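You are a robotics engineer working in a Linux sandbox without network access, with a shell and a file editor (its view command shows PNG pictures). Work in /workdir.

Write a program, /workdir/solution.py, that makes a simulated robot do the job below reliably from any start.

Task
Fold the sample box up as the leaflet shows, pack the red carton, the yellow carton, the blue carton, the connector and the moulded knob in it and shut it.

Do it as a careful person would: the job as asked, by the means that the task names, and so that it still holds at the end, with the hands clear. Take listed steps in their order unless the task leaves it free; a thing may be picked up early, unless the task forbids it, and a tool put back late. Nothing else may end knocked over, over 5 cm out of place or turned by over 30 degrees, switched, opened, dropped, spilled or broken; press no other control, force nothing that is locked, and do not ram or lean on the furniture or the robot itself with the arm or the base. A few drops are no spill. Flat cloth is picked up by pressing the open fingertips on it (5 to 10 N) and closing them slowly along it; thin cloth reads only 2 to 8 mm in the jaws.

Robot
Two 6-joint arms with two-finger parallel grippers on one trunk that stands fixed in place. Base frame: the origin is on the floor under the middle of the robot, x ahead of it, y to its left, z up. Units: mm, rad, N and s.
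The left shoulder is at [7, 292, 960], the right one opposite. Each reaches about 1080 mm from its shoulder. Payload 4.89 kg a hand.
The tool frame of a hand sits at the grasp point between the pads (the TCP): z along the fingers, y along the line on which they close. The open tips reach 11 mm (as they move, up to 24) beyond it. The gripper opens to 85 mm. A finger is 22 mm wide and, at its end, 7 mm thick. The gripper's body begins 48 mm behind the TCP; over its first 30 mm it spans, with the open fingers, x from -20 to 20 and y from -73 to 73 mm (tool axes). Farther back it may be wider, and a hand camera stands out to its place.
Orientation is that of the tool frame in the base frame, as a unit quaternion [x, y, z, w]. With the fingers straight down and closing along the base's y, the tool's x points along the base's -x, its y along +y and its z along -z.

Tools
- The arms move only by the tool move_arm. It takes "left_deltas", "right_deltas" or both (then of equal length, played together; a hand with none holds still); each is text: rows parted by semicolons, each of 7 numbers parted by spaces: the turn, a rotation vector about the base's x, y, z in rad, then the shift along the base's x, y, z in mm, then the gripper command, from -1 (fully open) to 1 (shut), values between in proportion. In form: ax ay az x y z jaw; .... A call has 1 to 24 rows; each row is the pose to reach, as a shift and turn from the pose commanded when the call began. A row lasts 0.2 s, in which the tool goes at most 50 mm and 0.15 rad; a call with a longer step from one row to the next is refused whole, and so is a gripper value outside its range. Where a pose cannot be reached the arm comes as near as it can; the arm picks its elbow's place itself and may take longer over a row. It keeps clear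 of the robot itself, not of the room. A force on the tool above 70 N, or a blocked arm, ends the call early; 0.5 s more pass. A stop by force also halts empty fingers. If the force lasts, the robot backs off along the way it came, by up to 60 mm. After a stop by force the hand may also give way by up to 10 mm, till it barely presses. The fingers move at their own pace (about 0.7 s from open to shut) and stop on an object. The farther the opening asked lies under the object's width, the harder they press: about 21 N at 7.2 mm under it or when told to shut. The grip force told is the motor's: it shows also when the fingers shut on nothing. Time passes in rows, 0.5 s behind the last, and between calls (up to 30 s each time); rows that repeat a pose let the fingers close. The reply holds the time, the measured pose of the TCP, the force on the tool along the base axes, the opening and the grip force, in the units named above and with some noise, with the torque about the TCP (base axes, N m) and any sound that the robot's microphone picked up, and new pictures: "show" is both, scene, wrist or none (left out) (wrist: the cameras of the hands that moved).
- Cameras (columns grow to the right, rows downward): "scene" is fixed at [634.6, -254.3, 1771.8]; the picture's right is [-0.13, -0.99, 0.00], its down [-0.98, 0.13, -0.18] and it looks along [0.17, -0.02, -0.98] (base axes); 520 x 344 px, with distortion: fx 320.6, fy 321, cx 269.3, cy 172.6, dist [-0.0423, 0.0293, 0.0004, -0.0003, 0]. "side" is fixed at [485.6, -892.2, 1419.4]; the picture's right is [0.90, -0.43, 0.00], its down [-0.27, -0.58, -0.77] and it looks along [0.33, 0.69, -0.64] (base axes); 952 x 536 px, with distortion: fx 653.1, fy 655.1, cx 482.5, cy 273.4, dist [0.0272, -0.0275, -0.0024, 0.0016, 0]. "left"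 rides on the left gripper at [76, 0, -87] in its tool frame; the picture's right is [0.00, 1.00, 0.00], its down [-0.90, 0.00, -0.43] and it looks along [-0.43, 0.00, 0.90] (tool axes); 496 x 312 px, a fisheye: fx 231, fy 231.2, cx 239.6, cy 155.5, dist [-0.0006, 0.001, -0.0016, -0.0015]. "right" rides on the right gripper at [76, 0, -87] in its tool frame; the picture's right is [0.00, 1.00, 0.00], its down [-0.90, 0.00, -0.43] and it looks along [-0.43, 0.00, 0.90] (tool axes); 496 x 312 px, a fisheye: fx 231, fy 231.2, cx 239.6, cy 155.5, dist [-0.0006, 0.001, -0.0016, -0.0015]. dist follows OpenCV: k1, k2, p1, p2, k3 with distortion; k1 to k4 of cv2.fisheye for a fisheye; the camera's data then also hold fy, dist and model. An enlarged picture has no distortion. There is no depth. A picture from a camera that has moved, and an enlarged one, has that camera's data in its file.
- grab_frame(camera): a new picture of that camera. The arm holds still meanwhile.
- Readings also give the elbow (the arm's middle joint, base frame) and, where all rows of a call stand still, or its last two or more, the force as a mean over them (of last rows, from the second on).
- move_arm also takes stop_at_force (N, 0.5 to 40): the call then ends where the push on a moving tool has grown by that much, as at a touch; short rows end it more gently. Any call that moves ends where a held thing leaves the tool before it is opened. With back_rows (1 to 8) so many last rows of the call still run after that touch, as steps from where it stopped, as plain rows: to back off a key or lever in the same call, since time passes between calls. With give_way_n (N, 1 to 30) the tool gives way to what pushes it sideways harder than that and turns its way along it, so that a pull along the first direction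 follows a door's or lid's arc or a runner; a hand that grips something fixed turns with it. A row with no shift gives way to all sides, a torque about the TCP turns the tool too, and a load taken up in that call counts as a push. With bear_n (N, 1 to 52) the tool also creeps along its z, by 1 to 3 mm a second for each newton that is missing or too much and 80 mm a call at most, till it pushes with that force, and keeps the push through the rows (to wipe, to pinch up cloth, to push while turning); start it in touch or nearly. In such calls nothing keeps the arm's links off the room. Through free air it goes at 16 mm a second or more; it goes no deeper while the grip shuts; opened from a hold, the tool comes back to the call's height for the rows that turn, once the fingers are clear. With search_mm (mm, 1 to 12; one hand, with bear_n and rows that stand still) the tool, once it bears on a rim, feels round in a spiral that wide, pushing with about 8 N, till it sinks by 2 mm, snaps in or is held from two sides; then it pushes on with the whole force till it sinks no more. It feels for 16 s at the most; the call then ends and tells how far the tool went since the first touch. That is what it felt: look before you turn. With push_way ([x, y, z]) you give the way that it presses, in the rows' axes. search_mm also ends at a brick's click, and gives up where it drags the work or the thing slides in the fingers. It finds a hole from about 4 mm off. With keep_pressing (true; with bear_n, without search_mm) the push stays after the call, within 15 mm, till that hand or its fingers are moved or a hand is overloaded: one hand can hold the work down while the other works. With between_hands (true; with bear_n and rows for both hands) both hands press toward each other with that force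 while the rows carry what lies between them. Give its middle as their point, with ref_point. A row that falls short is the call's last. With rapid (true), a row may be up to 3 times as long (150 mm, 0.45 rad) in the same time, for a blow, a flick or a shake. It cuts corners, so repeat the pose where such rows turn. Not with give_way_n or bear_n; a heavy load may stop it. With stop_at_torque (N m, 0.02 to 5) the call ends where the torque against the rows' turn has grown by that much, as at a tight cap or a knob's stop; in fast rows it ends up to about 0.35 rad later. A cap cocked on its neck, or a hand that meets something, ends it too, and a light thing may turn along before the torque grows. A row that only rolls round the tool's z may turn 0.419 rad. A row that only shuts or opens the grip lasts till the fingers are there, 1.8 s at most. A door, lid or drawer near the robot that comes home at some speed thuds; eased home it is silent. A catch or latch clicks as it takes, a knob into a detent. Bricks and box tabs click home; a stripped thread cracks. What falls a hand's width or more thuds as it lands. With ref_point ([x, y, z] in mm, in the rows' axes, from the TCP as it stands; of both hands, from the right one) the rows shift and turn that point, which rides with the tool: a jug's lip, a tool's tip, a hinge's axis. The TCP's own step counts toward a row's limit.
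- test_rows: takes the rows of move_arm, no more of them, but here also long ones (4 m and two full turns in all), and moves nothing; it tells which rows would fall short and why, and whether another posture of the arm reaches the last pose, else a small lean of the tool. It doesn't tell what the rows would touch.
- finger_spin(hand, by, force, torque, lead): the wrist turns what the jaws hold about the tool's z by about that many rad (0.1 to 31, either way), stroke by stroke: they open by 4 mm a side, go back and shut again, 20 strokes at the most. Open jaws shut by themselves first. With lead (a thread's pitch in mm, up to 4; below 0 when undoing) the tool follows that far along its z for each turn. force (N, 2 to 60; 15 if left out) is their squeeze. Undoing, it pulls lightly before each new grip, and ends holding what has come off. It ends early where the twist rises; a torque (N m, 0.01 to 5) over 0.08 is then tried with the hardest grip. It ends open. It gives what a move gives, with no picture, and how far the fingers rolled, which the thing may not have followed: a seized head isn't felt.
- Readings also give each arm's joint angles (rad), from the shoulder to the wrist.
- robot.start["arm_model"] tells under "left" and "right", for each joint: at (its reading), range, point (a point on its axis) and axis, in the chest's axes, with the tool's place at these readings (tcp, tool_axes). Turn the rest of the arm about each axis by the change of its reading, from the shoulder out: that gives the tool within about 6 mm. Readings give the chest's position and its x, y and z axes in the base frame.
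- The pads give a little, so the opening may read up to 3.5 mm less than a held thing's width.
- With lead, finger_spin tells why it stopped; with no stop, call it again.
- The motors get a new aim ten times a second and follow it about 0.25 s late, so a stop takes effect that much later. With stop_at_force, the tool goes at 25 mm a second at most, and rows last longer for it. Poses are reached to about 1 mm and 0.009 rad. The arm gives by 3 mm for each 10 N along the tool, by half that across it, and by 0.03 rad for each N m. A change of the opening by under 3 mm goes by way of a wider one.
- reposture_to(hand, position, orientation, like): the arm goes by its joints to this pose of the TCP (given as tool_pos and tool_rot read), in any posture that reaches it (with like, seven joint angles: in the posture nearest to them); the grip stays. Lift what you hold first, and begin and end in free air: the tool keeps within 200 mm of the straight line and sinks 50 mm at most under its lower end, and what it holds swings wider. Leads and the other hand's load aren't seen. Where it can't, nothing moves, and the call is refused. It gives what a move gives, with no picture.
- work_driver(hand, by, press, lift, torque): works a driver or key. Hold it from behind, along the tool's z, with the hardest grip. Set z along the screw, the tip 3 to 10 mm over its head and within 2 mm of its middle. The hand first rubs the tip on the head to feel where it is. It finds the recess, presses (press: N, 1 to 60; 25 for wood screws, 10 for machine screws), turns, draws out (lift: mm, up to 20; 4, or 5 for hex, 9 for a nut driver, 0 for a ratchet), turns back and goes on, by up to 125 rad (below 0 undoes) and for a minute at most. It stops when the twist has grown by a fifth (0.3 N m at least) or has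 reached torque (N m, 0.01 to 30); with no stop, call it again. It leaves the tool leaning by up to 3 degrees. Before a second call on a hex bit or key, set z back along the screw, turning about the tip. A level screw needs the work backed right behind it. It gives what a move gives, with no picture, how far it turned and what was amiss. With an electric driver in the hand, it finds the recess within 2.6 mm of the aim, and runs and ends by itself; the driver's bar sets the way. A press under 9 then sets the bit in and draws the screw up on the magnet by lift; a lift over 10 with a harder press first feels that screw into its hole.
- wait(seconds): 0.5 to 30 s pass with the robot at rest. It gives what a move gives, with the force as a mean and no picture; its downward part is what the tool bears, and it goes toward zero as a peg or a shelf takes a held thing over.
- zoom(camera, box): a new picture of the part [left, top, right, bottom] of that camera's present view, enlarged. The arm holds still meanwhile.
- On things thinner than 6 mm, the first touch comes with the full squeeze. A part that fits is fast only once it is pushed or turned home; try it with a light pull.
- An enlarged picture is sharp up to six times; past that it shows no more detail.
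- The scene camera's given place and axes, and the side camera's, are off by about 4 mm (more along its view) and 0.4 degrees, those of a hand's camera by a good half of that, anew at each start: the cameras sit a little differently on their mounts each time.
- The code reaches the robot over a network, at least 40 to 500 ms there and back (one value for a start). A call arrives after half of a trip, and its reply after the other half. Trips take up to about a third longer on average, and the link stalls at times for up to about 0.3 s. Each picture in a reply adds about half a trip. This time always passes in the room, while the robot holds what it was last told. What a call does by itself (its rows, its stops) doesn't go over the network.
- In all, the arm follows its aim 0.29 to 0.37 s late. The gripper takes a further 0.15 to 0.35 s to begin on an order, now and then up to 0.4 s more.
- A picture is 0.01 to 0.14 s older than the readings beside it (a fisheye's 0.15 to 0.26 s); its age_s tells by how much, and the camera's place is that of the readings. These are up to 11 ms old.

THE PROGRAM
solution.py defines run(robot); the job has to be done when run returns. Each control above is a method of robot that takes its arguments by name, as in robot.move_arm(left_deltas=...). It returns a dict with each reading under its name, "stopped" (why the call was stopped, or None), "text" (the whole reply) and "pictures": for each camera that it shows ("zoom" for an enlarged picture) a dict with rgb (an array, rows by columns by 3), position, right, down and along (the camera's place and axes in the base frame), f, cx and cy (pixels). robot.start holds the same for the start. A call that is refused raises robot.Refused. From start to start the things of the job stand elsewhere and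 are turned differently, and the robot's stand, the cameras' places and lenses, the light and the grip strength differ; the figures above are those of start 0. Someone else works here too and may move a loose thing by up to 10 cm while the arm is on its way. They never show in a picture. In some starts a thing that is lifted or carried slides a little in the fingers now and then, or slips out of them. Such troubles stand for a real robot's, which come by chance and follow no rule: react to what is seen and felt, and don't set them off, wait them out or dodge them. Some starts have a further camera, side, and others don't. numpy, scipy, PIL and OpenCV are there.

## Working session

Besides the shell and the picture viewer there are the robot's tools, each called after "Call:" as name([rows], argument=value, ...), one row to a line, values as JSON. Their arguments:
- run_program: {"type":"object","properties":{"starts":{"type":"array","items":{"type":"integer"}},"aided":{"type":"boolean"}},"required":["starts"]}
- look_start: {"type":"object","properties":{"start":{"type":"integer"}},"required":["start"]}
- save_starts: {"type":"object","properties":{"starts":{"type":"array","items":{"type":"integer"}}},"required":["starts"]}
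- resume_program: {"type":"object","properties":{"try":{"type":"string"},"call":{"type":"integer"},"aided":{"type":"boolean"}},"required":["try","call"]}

Start 0 reads:
t: 0.0
left_tool_pos: [556.0, 69.5, 1073.1]
left_tool_rot: [0.0, 1.0, 0.0, 0.0]
left_wrist_force: [0.3, 0.1, 0.3]
left_torque: [-0.04, -0.02, -0.01]
left_gripper_width: 85.1
left_grip_force: 0.1
left_joint angles: [0.393, 0.248, 0.0, 1.468, 1.716, 1.571, 0.393]
left_elbow: [152.9, 372.4, 1373.3]
right_tool_pos: [561.3, -436.7, 1056.6]
right_tool_rot: [0.0, 1.0, 0.0, 0.0]
right_wrist_force: [0.1, 0.3, 0.4]
right_torque: [-0.01, 0.01, -0.01]
right_gripper_width: 85.0
right_grip_force: 0.0
right_joint angles: [-0.304, 0.002, 0.0, 1.791, 1.792, 1.571, -0.304]
right_elbow: [61.5, -415.4, 1384.3]
chest position: [0.1, 0.1, 960.1]
chest axes: [[1.0, 0.0, 0.0], [0.0, 1.0, 0.0], [0.0, 0.0, 1.0]]
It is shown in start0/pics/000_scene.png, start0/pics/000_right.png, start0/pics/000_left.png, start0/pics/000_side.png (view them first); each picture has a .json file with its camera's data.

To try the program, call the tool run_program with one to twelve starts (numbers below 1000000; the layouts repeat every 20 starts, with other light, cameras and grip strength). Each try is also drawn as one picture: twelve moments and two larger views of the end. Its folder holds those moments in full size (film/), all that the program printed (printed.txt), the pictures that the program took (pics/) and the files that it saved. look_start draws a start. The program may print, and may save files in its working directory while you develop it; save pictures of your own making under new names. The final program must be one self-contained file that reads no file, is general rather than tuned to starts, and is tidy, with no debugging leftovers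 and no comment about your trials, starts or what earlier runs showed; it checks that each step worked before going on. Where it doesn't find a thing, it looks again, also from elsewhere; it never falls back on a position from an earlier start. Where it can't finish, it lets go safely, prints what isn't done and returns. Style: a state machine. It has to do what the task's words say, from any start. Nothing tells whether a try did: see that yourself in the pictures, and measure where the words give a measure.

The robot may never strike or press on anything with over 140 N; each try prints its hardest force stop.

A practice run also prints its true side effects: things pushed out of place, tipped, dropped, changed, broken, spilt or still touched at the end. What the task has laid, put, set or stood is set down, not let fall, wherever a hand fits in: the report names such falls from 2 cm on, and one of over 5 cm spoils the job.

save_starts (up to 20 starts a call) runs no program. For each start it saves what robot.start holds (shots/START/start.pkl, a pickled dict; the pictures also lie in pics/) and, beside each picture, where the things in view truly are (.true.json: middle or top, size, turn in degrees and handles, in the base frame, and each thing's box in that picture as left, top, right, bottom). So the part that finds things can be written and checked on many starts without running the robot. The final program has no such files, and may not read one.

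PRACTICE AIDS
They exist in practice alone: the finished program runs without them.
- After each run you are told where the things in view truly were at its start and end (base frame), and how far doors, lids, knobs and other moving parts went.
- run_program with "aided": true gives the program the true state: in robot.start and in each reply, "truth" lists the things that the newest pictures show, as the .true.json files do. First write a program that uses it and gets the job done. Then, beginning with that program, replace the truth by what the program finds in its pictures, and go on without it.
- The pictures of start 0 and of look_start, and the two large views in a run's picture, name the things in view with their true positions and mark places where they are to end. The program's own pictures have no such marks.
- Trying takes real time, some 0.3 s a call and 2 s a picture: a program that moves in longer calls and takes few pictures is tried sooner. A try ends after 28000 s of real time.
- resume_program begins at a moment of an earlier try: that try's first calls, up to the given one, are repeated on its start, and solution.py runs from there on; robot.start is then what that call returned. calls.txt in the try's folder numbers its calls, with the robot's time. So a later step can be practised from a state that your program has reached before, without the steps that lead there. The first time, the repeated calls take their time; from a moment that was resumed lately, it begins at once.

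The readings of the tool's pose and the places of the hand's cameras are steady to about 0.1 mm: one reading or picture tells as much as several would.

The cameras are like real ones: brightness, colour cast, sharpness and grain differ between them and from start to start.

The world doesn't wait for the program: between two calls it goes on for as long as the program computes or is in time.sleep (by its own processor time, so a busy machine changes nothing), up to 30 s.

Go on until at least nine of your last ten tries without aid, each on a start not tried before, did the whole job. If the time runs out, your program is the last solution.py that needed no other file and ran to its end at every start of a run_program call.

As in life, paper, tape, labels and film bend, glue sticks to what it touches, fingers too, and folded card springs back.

```bash
cd /workdir; ls -laR . | head -50; cat start0/pics/*.json; nproc; free -g; python3 -V
```

```text
.:
total 16
drwxr-xr-x  4 agent agent 4096 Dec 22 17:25 .
drwxr-xr-x 22 root  root  4096 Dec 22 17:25 ..
drwxr-xr-x  2 agent agent 4096 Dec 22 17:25 pics
drwxr-xr-x  3 agent agent 4096 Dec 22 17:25 start0

./pics:
total 8
drwxr-xr-x 2 agent agent 4096 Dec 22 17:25 .
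drwxr-xr-x 4 agent agent 4096 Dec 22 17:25 ..

./start0:
total 12
drwxr-xr-x 3 agent agent 4096 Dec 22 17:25 .
drwxr-xr-x 4 agent agent 4096 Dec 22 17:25 ..
drwxr-xr-x 2 agent agent 4096 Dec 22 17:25 pics

./start0/pics:
total 1288
drwxr-xr-x 2 agent agent   4096 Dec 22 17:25 .
drwxr-xr-x 3 agent agent   4096 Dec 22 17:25 ..
-rw-r--r-- 1 agent agent    267 Jan  1  1970 000_left.json
-rw-r--r-- 1 agent agent 215515 Jan  1  1970 000_left.png
-rw-r--r-- 1 agent agent    264 Jan  1  1970 000_right.json
-rw-r--r-- 1 agent agent 208401 Jan  1  1970 000_right.png
-rw-r--r-- 1 agent agent    276 Jan  1  1970 000_scene.json
-rw-r--r-- 1 agent agent 245240 Jan  1  1970 000_scene.png
-rw-r--r-- 1 agent agent    275 Jan  1  1970 000_side.json
-rw-r--r-- 1 agent agent 621435 Jan  1  1970 000_side.png
{"position": [481.1, 69.4, 1159.7], "right": [0.0012, 1.0, 0.0004], "down": [0.9028, -0.0012, 0.4301], "along": [0.4301, -0.0, -0.9028], "f": 231.0, "cx": 239.6, "cy": 155.5, "fy": 231.2, "dist": [-0.0006, 0.001, -0.0016, -0.0015], "model": "fisheye", "age_s": 0.189}{"position": [485.7, -436.3, 1144.3], "right": [0.001, 1.0, 0.0005], "down": [0.9028, -0.0012, 0.43], "along": [0.43, -0.0, -0.9028], "f": 231.0, "cx": 239.6, "cy": 155.5, "fy": 231.2, "dist": [-0.0006, 0.001, -0.0016, -0.0015], "model": "fisheye", "age_s": 0.185}{"position": [634.6, -254.3, 1771.8], "right": [-0.1325, -0.9912, 0.0], "down": [-0.9757, 0.1304, -0.176], "along": [0.1744, -0.0233, -0.9844], "f": 320.6, "cx": 269.3, "cy": 172.6, "fy": 321.0, "dist": [-0.0423, 0.0293, 0.0004, -0.0003, 0], "model": "radial", "age_s": 0.044}{"position": [485.6, -892.2, 1419.4], "right": [0.9031, -0.4295, 0.0], "down": [-0.2742, -0.5767, -0.7696], "along": [0.3305, 0.695, -0.6385], "f": 653.1, "cx": 482.5, "cy": 273.4, "fy": 655.1, "dist":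 [0.0272, -0.0275, -0.0024, 0.0016, 0], "model": "radial", "age_s": 0.025}2
               total        used        free      shared  buff/cache   available
Mem:               3           0           3           0           0           3
Swap:              0           0           0
Python 3.13.15
```

View /workdir/start0/pics/000_scene.png

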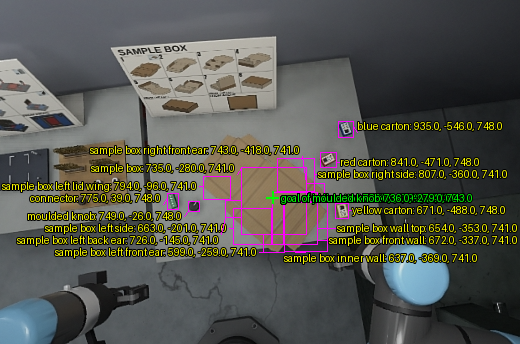

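View /workdir/start0/pics/000_side.png

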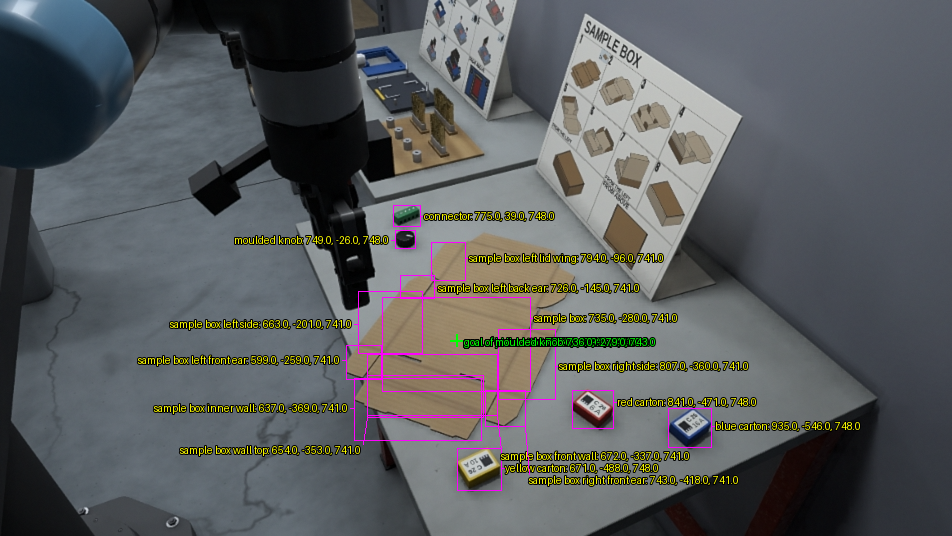

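View /workdir/start0/pics/000_left.png

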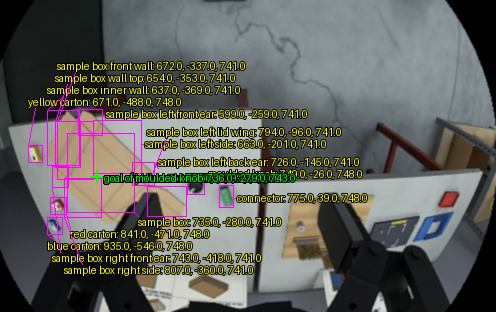

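View /workdir/start0/pics/000_right.png

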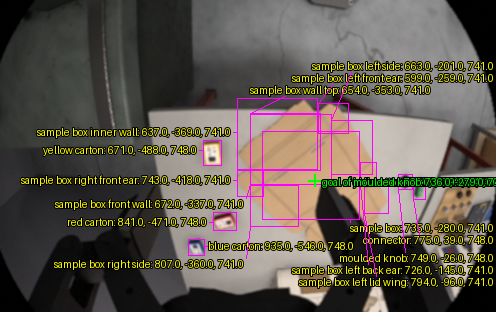

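Call:
save_starts(starts=[0,1,2,3,4,5,6,7,8,9,10,11,12,13,14,15,16,17,18,19])

```text
shots/0: start.pkl, pics/000_scene.true.json, pics/000_right.true.json, pics/000_left.true.json, pics/000_side.true.json
shots/1: start.pkl, pics/000_scene.true.json, pics/000_right.true.json, pics/000_left.true.json, pics/000_side.true.json
shots/2: start.pkl, pics/000_scene.true.json, pics/000_right.true.json, pics/000_left.true.json, pics/000_side.true.json
shots/3: start.pkl, pics/000_scene.true.json, pics/000_right.true.json, pics/000_left.true.json, pics/000_side.true.json
shots/4: start.pkl, pics/000_scene.true.json, pics/000_right.true.json, pics/000_left.true.json, pics/000_side.true.json
shots/5: start.pkl, pics/000_scene.true.json, pics/000_right.true.json, pics/000_left.true.json, pics/000_side.true.json
shots/6: start.pkl, pics/000_scene.true.json, pics/000_right.true.json, pics/000_left.true.json, pics/000_side.true.json
shots/7: start.pkl, pics/000_scene.true.json, pics/000_right.true.json, pics/000_left.true.json, pics/000_side.true.json
shots/8: start.pkl, pics/000_scene.true.json, pics/000_right.true.json, pics/000_left.true.json, pics/000_side.true.json
shots/9: start.pkl, pics/000_scene.true.json, pics/000_right.true.json, pics/000_left.true.json, pics/000_side.true.json
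shots/10: start.pkl, pics/000_scene.true.json, pics/000_right.true.json, pics/000_left.true.json, pics/000_side.true.json
shots/11: start.pkl, pics/000_scene.true.json, pics/000_right.true.json, pics/000_left.true.json, pics/000_side.true.json
shots/12: start.pkl, pics/000_scene.true.json, pics/000_right.true.json, pics/000_left.true.json, pics/000_side.true.json
shots/13: start.pkl, pics/000_scene.true.json, pics/000_right.true.json, pics/000_left.true.json, pics/000_side.true.json
shots/14: start.pkl, pics/000_scene.true.json, pics/000_right.true.json, pics/000_left.true.json, pics/000_side.true.json
shots/15: start.pkl, pics/000_scene.true.json, pics/000_right.true.json, pics/000_left.true.json, pics/000_side.true.json
shots/16: start.pkl, pics/000_scene.true.json, pics/000_right.true.json, pics/000_left.true.json, pics/000_side.true.json
shots/17: start.pkl, pics/000_scene.true.json, pics/000_right.true.json, pics/000_left.true.json, pics/000_side.true.json
shots/18: start.pkl, pics/000_scene.true.json, pics/000_right.true.json, pics/000_left.true.json, pics/000_side.true.json
shots/19: start.pkl, pics/000_scene.true.json, pics/000_right.true.json, pics/000_left.true.json, pics/000_side.true.json
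```

```bash
cd /workdir; ls -R shots | head -40; ls pics | head; pip list 2>/dev/null
```

```text
shots:
0
1
10
11
12
13
14
15
16
17
18
19
2
3
4
5
6
7
8
9

shots/0:
pics
start.pkl

shots/0/pics:
000_left.json
000_left.png
000_left.true.json
000_right.json
000_right.png
000_right.true.json
000_scene.json
000_scene.png
000_scene.true.json
000_side.json
000_side.png
000_side.true.json
```

```bash
cd /workdir; cat shots/0/pics/000_scene.true.json; echo; python3 -c "
import pickle
d=pickle.load(open('shots/0/start.pkl','rb'))
for k,v in d.items():
    if k=='pictures':
        for c,p in v.items(): print(c,{a:(b if a!='rgb' else b.shape) for a,b in p.items()})
    else: print(k,repr(v))
"; python3 -c "
import numpy,scipy,cv2,PIL;print(numpy.__version__,scipy.__version__,cv2.__version__,PIL.__version__)
import importlib
for m in ['matplotlib','mujoco','skimage','sklearn','torch','numba']:
    try: importlib.import_module(m); print(m,'ok')
    except Exception as e: print(m,'no')
"; which gcc g++ cc
```

```text
{"time_s": 0.0, "things": [{"name": "sample box", "centre": [735.0, -280.0, 741.0], "size": [173.0, 128.0, 3.0], "yaw": -48.0, "tilt": 0, "foot_top_z": [740.0, 743.0], "box": [241, 167, 306, 234]}, {"name": "red carton", "centre": [841.0, -471.0, 748.0], "size": [42.0, 30.0, 17.0], "yaw": -70.0, "tilt": 0, "foot_top_z": [740.0, 757.0], "box": [320, 152, 336, 167]}, {"name": "sample box inside", "top": [736.0, -279.0, 743.0], "size": [146.0, 91.0], "yaw": -48.0}, {"name": "yellow carton", "centre": [671.0, -488.0, 748.0], "size": [42.0, 30.0, 17.0], "yaw": -176.0, "tilt": 0, "foot_top_z": [740.0, 757.0], "box": [335, 203, 348, 218]}, {"name": "blue carton", "centre": [935.0, -546.0, 748.0], "size": [42.0, 30.0, 17.0], "yaw": 10.0, "tilt": 0, "foot_top_z": [740.0, 757.0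], "box": [338, 121, 353, 137]}, {"name": "connector", "centre": [775.0, 39.0, 748.0], "size": [46.0, 18.0, 17.0], "yaw": 12.0, "tilt": 0, "foot_top_z": [740.0, 757.0], "box": [167, 193, 178, 209]}, {"name": "moulded knob", "centre": [749.0, -26.0, 748.0], "size": [32.0, 32.0, 16.0], "yaw": -133.0, "tilt": 0, "foot_top_z": [740.0, 756.0], "box": [188, 201, 199, 211]}, {"name": "sample box inner wall", "centre": [637.0, -369.0, 741.0], "handles": [[628.0, -377.0, 741.0]], "moves": "turns", "axis": [-0.67, 0.74, 0.0], "pivot": [652.0, -355.0, 741.0], "now": 0.0, "shut_open": [90.0, 0.0], "box": [284, 202, 327, 251]}, {"name": "sample box wall top", "centre": [654.0, -353.0, 741.0], "moves": "turns", "axis": [-0.67, 0.74, 0.0], "pivot": [657.0, -351.0, 741.0], "now": -0.0, "shut_open": [90.0, 0.0], "box": [283, 201, 317, 244]}, {"name": "sample box front wall", "centre": [672.0, -337.0, 741.0], "moves": "turns", "axis": [-0.67, 0.74, 0.0], "pivot": [687.0, -323.0, 741.0], "now": -0.0, "shut_open": [90.0, 0.0], "box": [272, 192, 317, 244]}, {"name": "sample box left front ear", "centre": [599.0, -259.0, 741.0], "handles": [[590.0, -278.0, 741.0]], "moves": "turns", "axis": [-0.67, 0.74, 0.0], "pivot": [618.0, -241.0, 741.0], "now": -0.0, "shut_open": [90.0, 0.0], "box": [263, 234, 284, 252]}, {"name": "sample box right front ear", "centre": [743.0, -418.0, 741.0], "handles": [[725.0, -428.0, 741.0]], "moves": "turns", "axis": [-0.67, 0.74, 0.0], "pivot": [762.0, -401.0, 741.0], "now": -0.0, "shut_open": [90.0, 0.0], "box": [306, 183, 324, 201]}, {"name": "sample box left side", "centre": [663.0, -201.0, 741.0], "moves": "turns", "axis": [0.74, 0.67, 0.0], "pivot": [677.0, -216.0, 741.0], "now": 0.0, "shut_open": [90.0, 0.0], "box": [233, 208, 271, 244]}, {"name": "sample box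 right side", "centre": [807.0, -360.0, 741.0], "moves": "turns", "axis": [-0.74, -0.67, 0.0], "pivot": [793.0, -345.0, 741.0], "now": 0.0, "shut_open": [90.0, 0.0], "box": [277, 158, 314, 191]}, {"name": "sample box left back ear", "centre": [726.0, -145.0, 741.0], "handles": [[744.0, -139.0, 741.0]], "moves": "turns", "axis": [0.67, -0.74, 0.0], "pivot": [708.0, -160.0, 741.0], "now": 0.0, "shut_open": [90.0, 0.0], "box": [225, 200, 241, 217]}, {"name": "sample box left lid wing", "centre": [794.0, -96.0, 741.0], "handles": [[794.0, -83.0, 741.0]], "moves": "turns", "axis": [0.74, 0.67, 0.0], "pivot": [802.0, -109.0, 741.0], "now": 0.0, "shut_open": [90.0, 0.0], "box": [203, 176, 230, 199]}]}
stopped None
text 't: 0.0\nleft_tool_pos: [556.0, 69.5, 1073.1]\nleft_tool_rot: [0.0, 1.0, 0.0, 0.0]\nleft_wrist_force: [0.3, 0.1, 0.3]\nleft_torque: [-0.04, -0.02, -0.01]\nleft_gripper_width: 85.1\nleft_grip_force: 0.1\nleft_joint angles: [0.393, 0.248, 0.0, 1.468, 1.716, 1.571, 0.393]\nleft_elbow: [152.9, 372.4, 1373.3]\nright_tool_pos: [561.3, -436.7, 1056.6]\nright_tool_rot: [0.0, 1.0, 0.0, 0.0]\nright_wrist_force: [0.1, 0.3, 0.4]\nright_torque: [-0.01, 0.01, -0.01]\nright_gripper_width: 85.0\nright_grip_force: 0.0\nright_joint angles: [-0.304, 0.002, 0.0, 1.791, 1.792, 1.571, -0.304]\nright_elbow: [61.5, -415.4, 1384.3]\nchest position: [0.1, 0.1, 960.1]\nchest axes: [[1.0, 0.0, 0.0], [0.0, 1.0, 0.0], [0.0, 0.0, 1.0]]'
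t 0.0
left_tool_pos [556.0, 69.5, 1073.1]
left_tool_rot [0.0, 1.0, 0.0, 0.0]
left_wrist_force [0.3, 0.1, 0.3]
left_torque [-0.04, -0.02, -0.01]
left_gripper_width 85.1
left_grip_force 0.1
left_joint angles [0.393, 0.248, 0.0, 1.468, 1.716, 1.571, 0.393]
left_elbow [152.9, 372.4, 1373.3]
right_tool_pos [561.3, -436.7, 1056.6]
right_tool_rot [0.0, 1.0, 0.0, 0.0]
right_wrist_force [0.1, 0.3, 0.4]
right_torque [-0.01, 0.01, -0.01]
right_gripper_width 85.0
right_grip_force 0.0
right_joint angles [-0.304, 0.002, 0.0, 1.791, 1.792, 1.571, -0.304]
right_elbow [61.5, -415.4, 1384.3]
chest position [0.1, 0.1, 960.1]
chest axes [[1.0, 0.0, 0.0], [0.0, 1.0, 0.0], [0.0, 0.0, 1.0]]
scene {'position': array([ 634.6, -254.3, 1771.8]), 'right': array([-0.1325, -0.9912,  0.    ]), 'down': array([-0.9757,  0.1304, -0.176 ]), 'along': array([ 0.1744, -0.0233, -0.9844]), 'f': 320.6, 'cx': 269.3, 'cy': 172.6, 'fy': 321.0, 'dist': array([-0.0423,  0.0293,  0.0004, -0.0003,  0.    ]), 'model': 'radial', 'age_s': 0.044, 'rgb': (344, 520, 3)}
right {'position': array([ 485.7, -436.3, 1144.3]), 'right': array([1.e-03, 1.e+00, 5.e-04]), 'down': array([ 0.9028, -0.0012,  0.43  ]), 'along': array([ 0.43  , -0.    , -0.9028]), 'f': 231.0, 'cx': 239.6, 'cy': 155.5, 'fy': 231.2, 'dist': array([-0.0006,  0.001 , -0.0016, -0.0015]), 'model': 'fisheye', 'age_s': 0.185, 'rgb': (312, 496, 3)}
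left {'position': array([ 481.1,   69.4, 1159.7]), 'right': array([1.2e-03, 1.0e+00, 4.0e-04]), 'down': array([ 0.9028, -0.0012,  0.4301]), 'along': array([ 0.4301, -0.    , -0.9028]), 'f': 231.0, 'cx': 239.6, 'cy': 155.5, 'fy': 231.2, 'dist': array([-0.0006,  0.001 , -0.0016, -0.0015]), 'model': 'fisheye', 'age_s': 0.189, 'rgb': (312, 496, 3)}
side {'position': array([ 485.6, -892.2, 1419.4]), 'right': array([ 0.9031, -0.4295,  0.    ]), 'down': array([-0.2742, -0.5767, -0.7696]), 'along': array([ 0.3305,  0.695 , -0.6385]), 'f': 653.1, 'cx': 482.5, 'cy': 273.4, 'fy': 655.1, 'dist': array([ 0.0272, -0.0275, -0.0024,  0.0016,  0.    ]), 'model': 'radial', 'age_s': 0.025, 'rgb': (536, 952, 3)}
arm_model {'left': {'at': [0.39252, 0.24871, 0.0, 1.46747, 1.71601, 1.57062, 0.39252], 'range': [[-2.96706, 2.96706], [-1.65806, 1.95477], [0.0, 0.0], [0.03491, 2.86234], [-1.15192, 4.76475], [-2.96706, 2.96706], [-3.05433, 3.05433]], 'point': [[60.0, 420.0, 0.0], [7.2, 292.5, 0.0], [7.2, 292.5, 0.0], [154.0, 373.5, 411.9], [512.3, 225.1, 355.2], [463.8, 107.8, 355.2], [556.1, 69.5, 255.2]], 'axis': [[0.0, 0.0, -1.0], [0.3825, 0.9239, 0.0], [0.0, 0.0, 0.0], [0.3825, 0.9239, 0.0], [-0.3825, -0.9239, 0.0], [0.9239, -0.3825, 0.0], [0.0001, 0.0002, 1.0]], 'slides': [False, False, False, False, False, False, False], 'tcp': [556.1, 69.5, 113.1], 'tool_axes': [[-1.0, 0.0, 0.0001], [0.0, 1.0, -0.0002], [-0.0001, -0.0002, -1.0]]}, 'right': {'at': [-0.30369, 0.00244, 0.0, 1.79053, 1.79298, 1.5708, -0.30369], 'range': [[-2.96706, 2.96706], [-1.65806, 1.95477], [0.0, 0.0], [0.03491, 2.86234], [-1.15192, 4.76475], [-2.96706, 2.96706], [-3.05433, 3.05433]], 'point': [[60.0, -420.0, 0.0], [101.3, -288.3, 0.0], [101.3, -288.3, 0.0], [63.1, -413.6, 425.0], [428.0, -528.0, 338.6], [465.9, -406.8, 338.6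], [561.3, -436.7, 238.6]], 'axis': [[0.0, 0.0, 1.0], [0.2991, 0.9542, 0.0], [0.0, 0.0, 0.0], [0.2991, 0.9542, 0.0], [-0.2991, -0.9542, 0.0], [-0.9542, 0.2991, 0.0001], [-0.0001, 0.0, -1.0]], 'slides': [False, False, False, False, False, False, False], 'tcp': [561.3, -436.7, 96.5], 'tool_axes': [[-1.0, 0.0, 0.0001], [0.0, 1.0, 0.0], [-0.0001, 0.0, -1.0]]}}
2.3.5 1.16.1 4.12.0 12.3.0
matplotlib no
mujoco ok
skimage no
sklearn no
torch no
numba nowhich: no gcc in (/usr/local/sbin:/usr/local/bin:/usr/sbin:/usr/bin:/sbin:/bin)
which: no g++ in (/usr/local/sbin:/usr/local/bin:/usr/sbin:/usr/bin:/sbin:/bin)
which: no cc in (/usr/local/sbin:/usr/local/bin:/usr/sbin:/usr/bin:/sbin:/bin)
```

View /workdir/shots/0/pics/000_side.png

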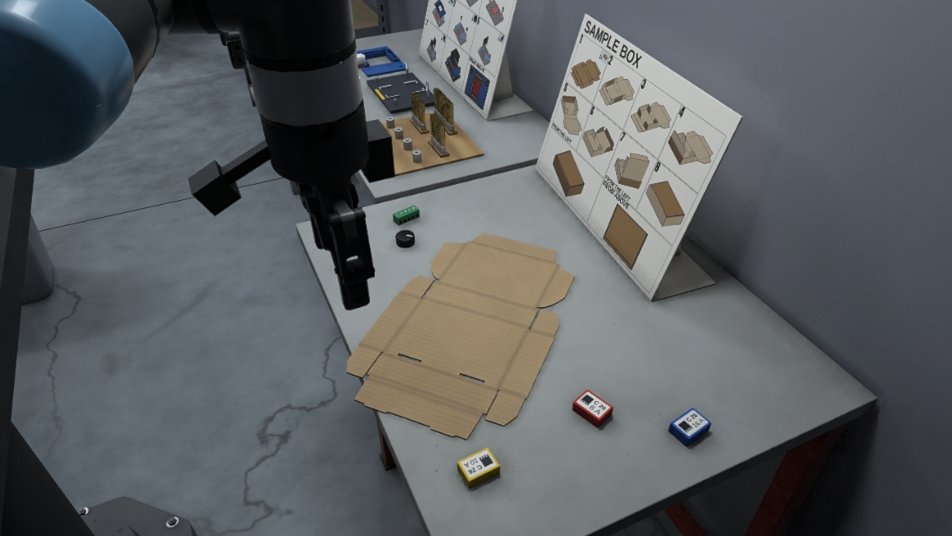

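```bash
cd /workdir; cat > summ.py <<'E'
import pickle,json,glob,numpy as np
for s in range(20):
    d=pickle.load(open(f'shots/{s}/start.pkl','rb'))
    th={}
    for f in glob.glob(f'shots/{s}/pics/*.true.json'):
        for t in json.load(open(f))['things']: th[t['name']]=t
    print('==',s,list(d['pictures']),d['left_tool_pos'],d['right_tool_pos'],d['chest position'], d['pictures']['scene']['position'],d['pictures']['scene']['rgb'].shape)
    for n,t in th.items():
        if 'moves' not in t: print('   ',n,t.get('centre',t.get('top')),t['size'],t['yaw'])
    print('    parts',[n[11:] for n,t in th.items() if 'moves' in t])
E
python3 summ.py
python3 - <<'E'
from PIL import Image
for k in range(2):
    W=Image.new('RGB',(520*3,344*4))
    for i in range(10):
        s=k*10+i
        W.paste(Image.open(f'/workdir/shots/{s}/pics/000_scene.png'),(520*(i%3),344*(i//3)))
    W.save(f'/workdir/pics/scenes{k}.png')
E
```

```text
== 0 ['scene', 'right', 'left', 'side'] [556.0, 69.5, 1073.1] [561.3, -436.7, 1056.6] [0.1, 0.1, 960.1] [ 634.6 -254.3 1771.8] (344, 520, 3)
    sample box [735.0, -280.0, 741.0] [173.0, 128.0, 3.0] -48.0
    red carton [841.0, -471.0, 748.0] [42.0, 30.0, 17.0] -70.0
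    sample box inside [736.0, -279.0, 743.0] [146.0, 91.0] -48.0
    yellow carton [671.0, -488.0, 748.0] [42.0, 30.0, 17.0] -176.0
    blue carton [935.0, -546.0, 748.0] [42.0, 30.0, 17.0] 10.0
    connector [775.0, 39.0, 748.0] [46.0, 18.0, 17.0] 12.0
    moulded knob [749.0, -26.0, 748.0] [32.0, 32.0, 16.0] -133.0
    parts ['inner wall', 'wall top', 'front wall', 'left front ear', 'right front ear', 'left side', 'right side', 'left back ear', 'left lid wing']
== 1 ['scene', 'right', 'left', 'side'] [558.9, 44.6, 1065.5] [627.2, -461.9, 993.1] [-0.2, -0.1, 960.0] [ 629.4 -435.8 1691.7] (344, 520, 3)
    sample box [752.0, -161.0, 741.0] [173.0, 128.0, 3.0] -74.0
    red carton [791.0, -349.0, 748.0] [42.0, 30.0, 17.0] -130.0
    sample box inside [754.0, -161.0, 743.0] [146.0, 91.0] -74.0
    yellow carton [705.0, -369.0, 748.0] [42.0, 30.0, 17.0] -92.0
    blue carton [871.0, -476.0, 748.0] [42.0, 30.0, 17.0] -33.0
    connector [639.0, 0.0, 748.0] [46.0, 18.0, 17.0] -76.0
    moulded knob [836.0, 57.0, 748.0] [32.0, 32.0, 16.0] 107.0
    parts ['right front ear', 'right side', 'left front ear', 'inner wall', 'wall top', 'front wall', 'left side', 'right back ear', 'left back ear']
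== 2 ['scene', 'right', 'left', 'side'] [354.4, 497.0, 984.5] [466.4, 85.3, 988.9] [0.2, 0.1, 959.9] [ 588.6  311.4 1768.3] (344, 520, 3)
    sample box [653.0, 363.0, 741.0] [173.0, 128.0, 3.0] -25.0
    red carton [876.0, 150.0, 748.0] [42.0, 30.0, 17.0] -112.0
    sample box inside [654.0, 365.0, 743.0] [146.0, 91.0] -25.0
    yellow carton [916.0, 305.0, 748.0] [42.0, 30.0, 17.0] -161.0
    blue carton [835.0, 339.0, 748.0] [42.0, 30.0, 17.0] 31.0
    connector [505.0, 520.0, 748.0] [46.0, 18.0, 17.0] -82.0
    moulded knob [565.0, 613.0, 748.0] [32.0, 32.0, 16.0] 91.0
    black thumb nut [352.0, 796.0, 754.0] [25.0, 25.0, 17.0] -135.0
    parts ['inner wall', 'left side', 'wall top', 'left front ear', 'left back ear', 'front wall', 'left lid wing', 'right front ear']
== 3 ['scene', 'right', 'left', 'side'] [602.6, 113.0, 992.6] [506.6, -387.4, 973.3] [0.0, 0.1, 960.0] [ 785.1 -111.9 1741.3] (344, 520, 3)
    sample box [717.0, -214.0, 741.0] [173.0, 128.0, 3.0] -106.0
    red carton [642.0, -416.0, 748.0] [42.0, 30.0, 17.0] -159.0
    sample box inside [719.0, -215.0, 743.0] [146.0, 91.0] -106.0
    yellow carton [781.0, -428.0, 748.0] [42.0, 30.0, 17.0] 6.0
    blue carton [956.0, -425.0, 748.0] [42.0, 30.0, 17.0] -113.0
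    connector [716.0, 45.0, 748.0] [46.0, 18.0, 17.0] -91.0
    moulded knob [855.0, 23.0, 748.0] [32.0, 32.0, 16.0] -172.0
    black thumb nut [812.0, 314.0, 754.0] [25.0, 25.0, 17.0] -180.0
    parts ['right front ear', 'right side', 'inner wall', 'wall top', 'left front ear', 'front wall', 'right back ear', 'left side']
== 4 ['scene', 'right', 'left', 'side'] [645.5, 41.3, 975.2] [543.9, -491.8, 1044.5] [0.1, 0.1, 960.1] [ 607.3 -407.  1749.9] (344, 520, 3)
    sample box [773.0, -259.0, 741.0] [173.0, 128.0, 3.0] -107.0
    red carton [696.0, -574.0, 748.0] [42.0, 30.0, 17.0] -166.0
    sample box inside [774.0, -260.0, 743.0] [146.0, 91.0] -107.0
    yellow carton [949.0, -558.0, 748.0] [42.0, 30.0, 17.0] 15.0
    blue carton [838.0, -489.0, 748.0] [42.0, 30.0, 17.0] 67.0
    connector [886.0, -7.0, 748.0] [46.0, 18.0, 17.0] -174.0
    moulded knob [679.0, -46.0, 748.0] [32.0, 32.0, 16.0] 88.0
    black thumb nut [812.0, 276.0, 754.0] [25.0, 25.0, 17.0] -180.0
    spacer sleeve [863.0, 218.0, 756.0] [18.0, 18.0, 20.0] -90.0
    parts ['left front ear', 'left side', 'inner wall', 'wall top', 'right front ear']
== 5 ['scene', 'right', 'left', 'side'] [554.9, 78.1, 1060.2] [560.8, -396.5, 1038.9] [-0.2, -0.1, 960.1] [ 429.7  -71.6 1706.2] (344, 520, 3)
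    sample box [744.0, -167.0, 741.0] [173.0, 128.0, 3.0] -65.0
    red carton [838.0, -485.0, 748.0] [42.0, 30.0, 17.0] 11.0
    sample box inside [746.0, -166.0, 743.0] [146.0, 91.0] -65.0
    yellow carton [968.0, -483.0, 748.0] [42.0, 30.0, 17.0] -162.0
    blue carton [689.0, -434.0, 748.0] [42.0, 30.0, 17.0] -20.0
    connector [722.0, 81.0, 748.0] [46.0, 18.0, 17.0] 4.0
    moulded knob [682.0, 30.0, 748.0] [32.0, 32.0, 16.0] -99.0
    parts ['right front ear', 'inner wall', 'wall top', 'front wall', 'left front ear', 'left side', 'right side', 'left back ear', 'left lid wing']
== 6 ['scene', 'right', 'left', 'side'] [560.5, 9.9, 1033.2] [501.3, -411.1, 1052.4] [0.1, -0.1, 960.0] [ 643.  -321.8 1712.2] (344, 520, 3)
    sample box [764.0, -194.0, 741.0] [173.0, 128.0, 3.0] -113.0
    red carton [712.0, -459.0, 748.0] [42.0, 30.0, 17.0] 6.0
    sample box inside [766.0, -195.0, 743.0] [146.0, 91.0] -113.0
    yellow carton [814.0, -401.0, 748.0] [42.0, 30.0, 17.0] -164.0
    blue carton [951.0, -470.0, 748.0] [42.0, 30.0, 17.0] -27.0
    connector [730.0, 29.0, 748.0] [46.0, 18.0, 17.0] 31.0
    moulded knob [851.0, 14.0, 748.0] [32.0, 32.0, 16.0] -86.0
    parts ['inner wall', 'left front ear', 'wall top', 'front wall', 'right front ear', 'left side', 'right side', 'right back ear']
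== 7 ['scene', 'right', 'left', 'side'] [556.0, 69.6, 1030.2] [424.0, -435.0, 1013.3] [0.0, -0.2, 960.0] [ 635.4 -223.  1752.2] (344, 520, 3)
    sample box [756.0, -293.0, 741.0] [173.0, 128.0, 3.0] -61.0
    red carton [835.0, -491.0, 748.0] [42.0, 30.0, 17.0] -43.0
    sample box inside [758.0, -292.0, 743.0] [146.0, 91.0] -61.0
    yellow carton [653.0, -489.0, 748.0] [42.0, 30.0, 17.0] -42.0
    blue carton [896.0, -422.0, 748.0] [42.0, 30.0, 17.0] 158.0
    connector [829.0, 10.0, 748.0] [46.0, 18.0, 17.0] 12.0
    moulded knob [869.0, -42.0, 748.0] [32.0, 32.0, 16.0] 153.0
    black thumb nut [812.0, 314.0, 754.0] [25.0, 25.0, 17.0] -180.0
    parts ['inner wall', 'wall top', 'front wall', 'left front ear', 'right front ear', 'left side', 'left back ear']
== 8 ['scene', 'right', 'left', 'side'] [557.9, 54.0, 1048.2] [611.5, -517.5, 1037.7] [-0.0, 0.1, 960.0] [ 486.2 -299.2 1753.8] (344, 520, 3)
    sample box [744.0, -184.0, 741.0] [173.0, 128.0, 3.0] -94.0
    red carton [942.0, -517.0, 748.0] [42.0, 30.0, 17.0] -93.0
    sample box inside [745.0, -184.0, 743.0] [146.0, 91.0] -94.0
    yellow carton [650.0, -349.0, 748.0] [42.0, 30.0, 17.0] -66.0
    blue carton [853.0, -366.0, 748.0] [42.0, 30.0, 17.0] -17.0
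    connector [943.0, -33.0, 748.0] [46.0, 18.0, 17.0] 4.0
    moulded knob [761.0, 34.0, 748.0] [32.0, 32.0, 16.0] 83.0
    parts ['left front ear', 'right front ear', 'left side', 'inner wall', 'wall top', 'right side', 'front wall', 'right back ear', 'left back ear']
== 9 ['scene', 'right', 'left', 'side'] [559.0, 40.5, 1078.3] [534.2, -530.6, 1038.8] [0.0, 0.0, 960.1] [ 608.7 -386.5 1751.6] (344, 520, 3)
    sample box [809.0, -279.0, 741.0] [173.0, 128.0, 3.0] -86.0
    red carton [885.0, -553.0, 748.0] [42.0, 30.0, 17.0] -89.0
    sample box inside [811.0, -279.0, 743.0] [146.0, 91.0] -86.0
    yellow carton [793.0, -528.0, 748.0] [42.0, 30.0, 17.0] 176.0
    blue carton [865.0, -454.0, 748.0] [42.0, 30.0, 17.0] 109.0
    connector [1034.0, -114.0, 748.0] [46.0, 18.0, 17.0] 61.0
    moulded knob [836.0, 54.0, 748.0] [32.0, 32.0, 16.0] -164.0
    parts ['right front ear', 'inner wall', 'wall top', 'front wall', 'left front ear', 'right side']
== 10 ['scene', 'right', 'left', 'side'] [557.3, 58.9, 1063.0] [475.7, -370.7, 985.4] [0.0, -0.1, 960.1] [ 647.7 -477.3 1738.5] (344, 520, 3)
    sample box [816.0, -285.0, 741.0] [173.0, 128.0, 3.0] -72.0
    red carton [767.0, -501.0, 748.0] [42.0, 30.0, 17.0] -78.0
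    sample box inside [818.0, -285.0, 743.0] [146.0, 91.0] -72.0
    yellow carton [926.0, -453.0, 748.0] [42.0, 30.0, 17.0] -95.0
    blue carton [1041.0, -446.0, 748.0] [42.0, 30.0, 17.0] 142.0
    connector [771.0, -110.0, 748.0] [46.0, 18.0, 17.0] 84.0
    moulded knob [901.0, 16.0, 748.0] [32.0, 32.0, 16.0] -141.0
    parts ['inner wall', 'wall top', 'front wall', 'left front ear', 'right front ear', 'left side', 'right side']
== 11 ['scene', 'right', 'left', 'side'] [634.4, 127.7, 1018.2] [541.3, -536.3, 1031.6] [-0.0, 0.1, 960.1] [ 656.6 -146.9 1779.4] (344, 520, 3)
    sample box [746.0, -198.0, 741.0] [173.0, 128.0, 3.0] -105.0
    red carton [849.0, -392.0, 748.0] [42.0, 30.0, 17.0] -39.0
    sample box inside [748.0, -199.0, 743.0] [146.0, 91.0] -105.0
    yellow carton [919.0, -407.0, 748.0] [42.0, 30.0, 17.0] -94.0
    blue carton [687.0, -493.0, 748.0] [42.0, 30.0, 17.0] -179.0
    connector [754.0, 22.0, 748.0] [46.0, 18.0, 17.0] 46.0
    moulded knob [666.0, 25.0, 748.0] [32.0, 32.0, 16.0] 123.0
    black thumb nut [812.0, 375.0, 754.0] [25.0, 25.0, 17.0] 180.0
    spacer sleeve [863.0, 318.0, 756.0] [18.0, 18.0, 20.0] -90.0
    short brush strip [920.0, 290.0, 779.0] [60.0, 12.0, 67.0] -90.0
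    parts ['left front ear', 'left side', 'right front ear', 'inner wall']
== 12 ['scene', 'right', 'left', 'side'] [558.2, 51.3, 1039.0] [502.7, -373.2, 1043.8] [0.1, -0.3, 960.0] [ 535.9 -347.6 1710.2] (344, 520, 3)
    sample box [787.0, -258.0, 741.0] [173.0, 128.0, 3.0] -101.0
    red carton [832.0, -524.0, 748.0] [42.0, 30.0, 17.0] -10.0
    sample box inside [789.0, -258.0, 743.0] [146.0, 91.0] -101.0
    yellow carton [920.0, -451.0, 748.0] [42.0, 30.0, 17.0] -162.0
    blue carton [738.0, -463.0, 748.0] [42.0, 30.0, 17.0] 61.0
    connector [775.0, 19.0, 748.0] [46.0, 18.0, 17.0] 135.0
    moulded knob [896.0, -25.0, 748.0] [32.0, 32.0, 16.0] -145.0
    black thumb nut [812.0, 264.0, 754.0] [25.0, 25.0, 17.0] -180.0
    spacer sleeve [863.0, 214.0, 756.0] [18.0, 18.0, 20.0] -90.0
    parts ['right front ear', 'inner wall', 'wall top', 'front wall', 'left front ear', 'right side', 'left side']
== 13 ['scene', 'right', 'left', 'side'] [595.0, 87.2, 994.0] [617.8, -450.0, 1038.9] [0.0, -0.1, 960.2] [ 559.3 -277.1 1704. ] (344, 520, 3)
    sample box [741.0, -268.0, 741.0] [173.0, 128.0, 3.0] -83.0
    red carton [785.0, -449.0, 748.0] [42.0, 30.0, 17.0] -39.0
    sample box inside [743.0, -267.0, 743.0] [146.0, 91.0] -83.0
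    yellow carton [858.0, -424.0, 748.0] [42.0, 30.0, 17.0] 36.0
    blue carton [965.0, -403.0, 748.0] [42.0, 30.0, 17.0] -79.0
    connector [730.0, -20.0, 748.0] [46.0, 18.0, 17.0] 37.0
    moulded knob [801.0, 34.0, 748.0] [32.0, 32.0, 16.0] 103.0
    black thumb nut [812.0, 314.0, 754.0] [25.0, 25.0, 17.0] 180.0
    parts ['right front ear', 'right side', 'inner wall', 'wall top', 'front wall', 'left front ear', 'left side', 'right back ear']
== 14 ['scene', 'right', 'left', 'side'] [556.9, 62.7, 1029.0] [606.1, -461.2, 1036.0] [-0.2, -0.1, 959.8] [ 627.6   15.9 1716.9] (344, 520, 3)
    sample box [822.0, -231.0, 741.0] [173.0, 128.0, 3.0] -36.0
    red carton [697.0, -441.0, 748.0] [42.0, 30.0, 17.0] -159.0
    sample box inside [823.0, -229.0, 743.0] [146.0, 91.0] -36.0
    yellow carton [805.0, -445.0, 748.0] [42.0, 30.0, 17.0] -19.0
    blue carton [1017.0, -347.0, 748.0] [42.0, 30.0, 17.0] -9.0
    connector [780.0, 104.0, 748.0] [46.0, 18.0, 17.0] -172.0
    moulded knob [773.0, 41.0, 748.0] [32.0, 32.0, 16.0] -132.0
    parts ['inner wall', 'wall top', 'front wall', 'left front ear', 'right front ear', 'left back ear', 'left side', 'left lid wing']
== 15 ['scene', 'right', 'left', 'side'] [560.2, -13.3, 1018.4] [568.2, -492.7, 1071.1] [-0.1, 0.1, 960.1] [ 671.3 -459.1 1722.7] (344, 520, 3)
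    sample box [799.0, -242.0, 741.0] [173.0, 128.0, 3.0] -119.0
    red carton [737.0, -418.0, 748.0] [42.0, 30.0, 17.0] -24.0
    sample box inside [800.0, -243.0, 743.0] [146.0, 91.0] -119.0
    yellow carton [652.0, -357.0, 748.0] [42.0, 30.0, 17.0] 73.0
    blue carton [840.0, -514.0, 748.0] [42.0, 30.0, 17.0] 97.0
    connector [834.0, -25.0, 748.0] [46.0, 18.0, 17.0] -126.0
    moulded knob [708.0, -45.0, 748.0] [32.0, 32.0, 16.0] -101.0
    parts ['inner wall', 'wall top', 'left front ear', 'front wall', 'right front ear', 'right side', 'left side', 'right back ear']
== 16 ['scene', 'right', 'left', 'side'] [556.3, 68.1, 1043.9] [559.8, -504.7, 997.3] [-0.0, 0.1, 959.9] [ 591.3 -172.9 1737.4] (344, 520, 3)
    sample box [775.0, -209.0, 741.0] [173.0, 128.0, 3.0] -97.0
    red carton [843.0, -492.0, 748.0] [42.0, 30.0, 17.0] 126.0
    sample box inside [777.0, -209.0, 743.0] [146.0, 91.0] -97.0
    yellow carton [684.0, -392.0, 748.0] [42.0, 30.0, 17.0] -104.0
    blue carton [861.0, -414.0, 748.0] [42.0, 30.0, 17.0] 7.0
    connector [717.0, 12.0, 748.0] [46.0, 18.0, 17.0] -41.0
    moulded knob [923.0, -58.0, 748.0] [32.0, 32.0, 16.0] 165.0
    parts ['right front ear', 'left front ear', 'right side', 'inner wall', 'wall top', 'left side', 'front wall', 'right back ear']
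== 17 ['scene', 'right', 'left', 'side'] [549.1, 112.7, 1076.9] [638.5, -471.5, 997.8] [0.1, -0.1, 959.9] [ 511.7 -189.5 1750.8] (344, 520, 3)
    sample box [779.0, -195.0, 741.0] [173.0, 128.0, 3.0] -98.0
    red carton [966.0, -483.0, 748.0] [42.0, 30.0, 17.0] 134.0
    sample box inside [781.0, -195.0, 743.0] [146.0, 91.0] -98.0
    yellow carton [852.0, -369.0, 748.0] [42.0, 30.0, 17.0] 16.0
    blue carton [634.0, -397.0, 748.0] [42.0, 30.0, 17.0] -112.0
    connector [927.0, -50.0, 748.0] [46.0, 18.0, 17.0] 100.0
    moulded knob [857.0, -13.0, 748.0] [32.0, 32.0, 16.0] -24.0
    parts ['right front ear', 'right side', 'right back ear', 'wall top', 'front wall', 'inner wall', 'left front ear', 'right lid wing', 'back wall']
== 18 ['scene', 'right', 'left', 'side'] [597.9, 110.6, 1034.1] [644.8, -425.7, 983.6] [-0.3, -0.1, 960.0] [ 646.   -94.2 1760.8] (344, 520, 3)
    sample box [761.0, -170.0, 741.0] [173.0, 128.0, 3.0] -80.0
    red carton [827.0, -418.0, 748.0] [42.0, 30.0, 17.0] 134.0
    sample box inside [763.0, -170.0, 743.0] [146.0, 91.0] -80.0
    yellow carton [730.0, -435.0, 748.0] [42.0, 30.0, 17.0] -158.0
    blue carton [920.0, -506.0, 748.0] [42.0, 30.0, 17.0] -55.0
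    connector [756.0, 82.0, 748.0] [46.0, 18.0, 17.0] 128.0
    moulded knob [640.0, 8.0, 748.0] [32.0, 32.0, 16.0] -28.0
    parts ['right front ear', 'right side', 'inner wall', 'wall top', 'front wall', 'left front ear', 'right back ear', 'left side', 'left back ear']
== 19 ['scene', 'right', 'left', 'side'] [554.0, 84.2, 1077.5] [459.0, -387.5, 1052.1] [-0.1, 0.0, 960.1] [ 432.6 -104.4 1697.7] (344, 520, 3)
    sample box [759.0, -222.0, 741.0] [173.0, 128.0, 3.0] -117.0
    red carton [872.0, -517.0, 748.0] [42.0, 30.0, 17.0] 36.0
    sample box inside [761.0, -223.0, 743.0] [146.0, 91.0] -117.0
    yellow carton [784.0, -484.0, 748.0] [42.0, 30.0, 17.0] -94.0
    blue carton [972.0, -502.0, 748.0] [42.0, 30.0, 17.0] -1.0
    connector [912.0, -39.0, 748.0] [46.0, 18.0, 17.0] -151.0
    moulded knob [832.0, -61.0, 748.0] [32.0, 32.0, 16.0] -173.0
    black thumb nut [812.0, 264.0, 754.0] [25.0, 25.0, 17.0] 180.0
    parts ['right front ear', 'right side', 'left front ear', 'inner wall', 'wall top', 'front wall']
```

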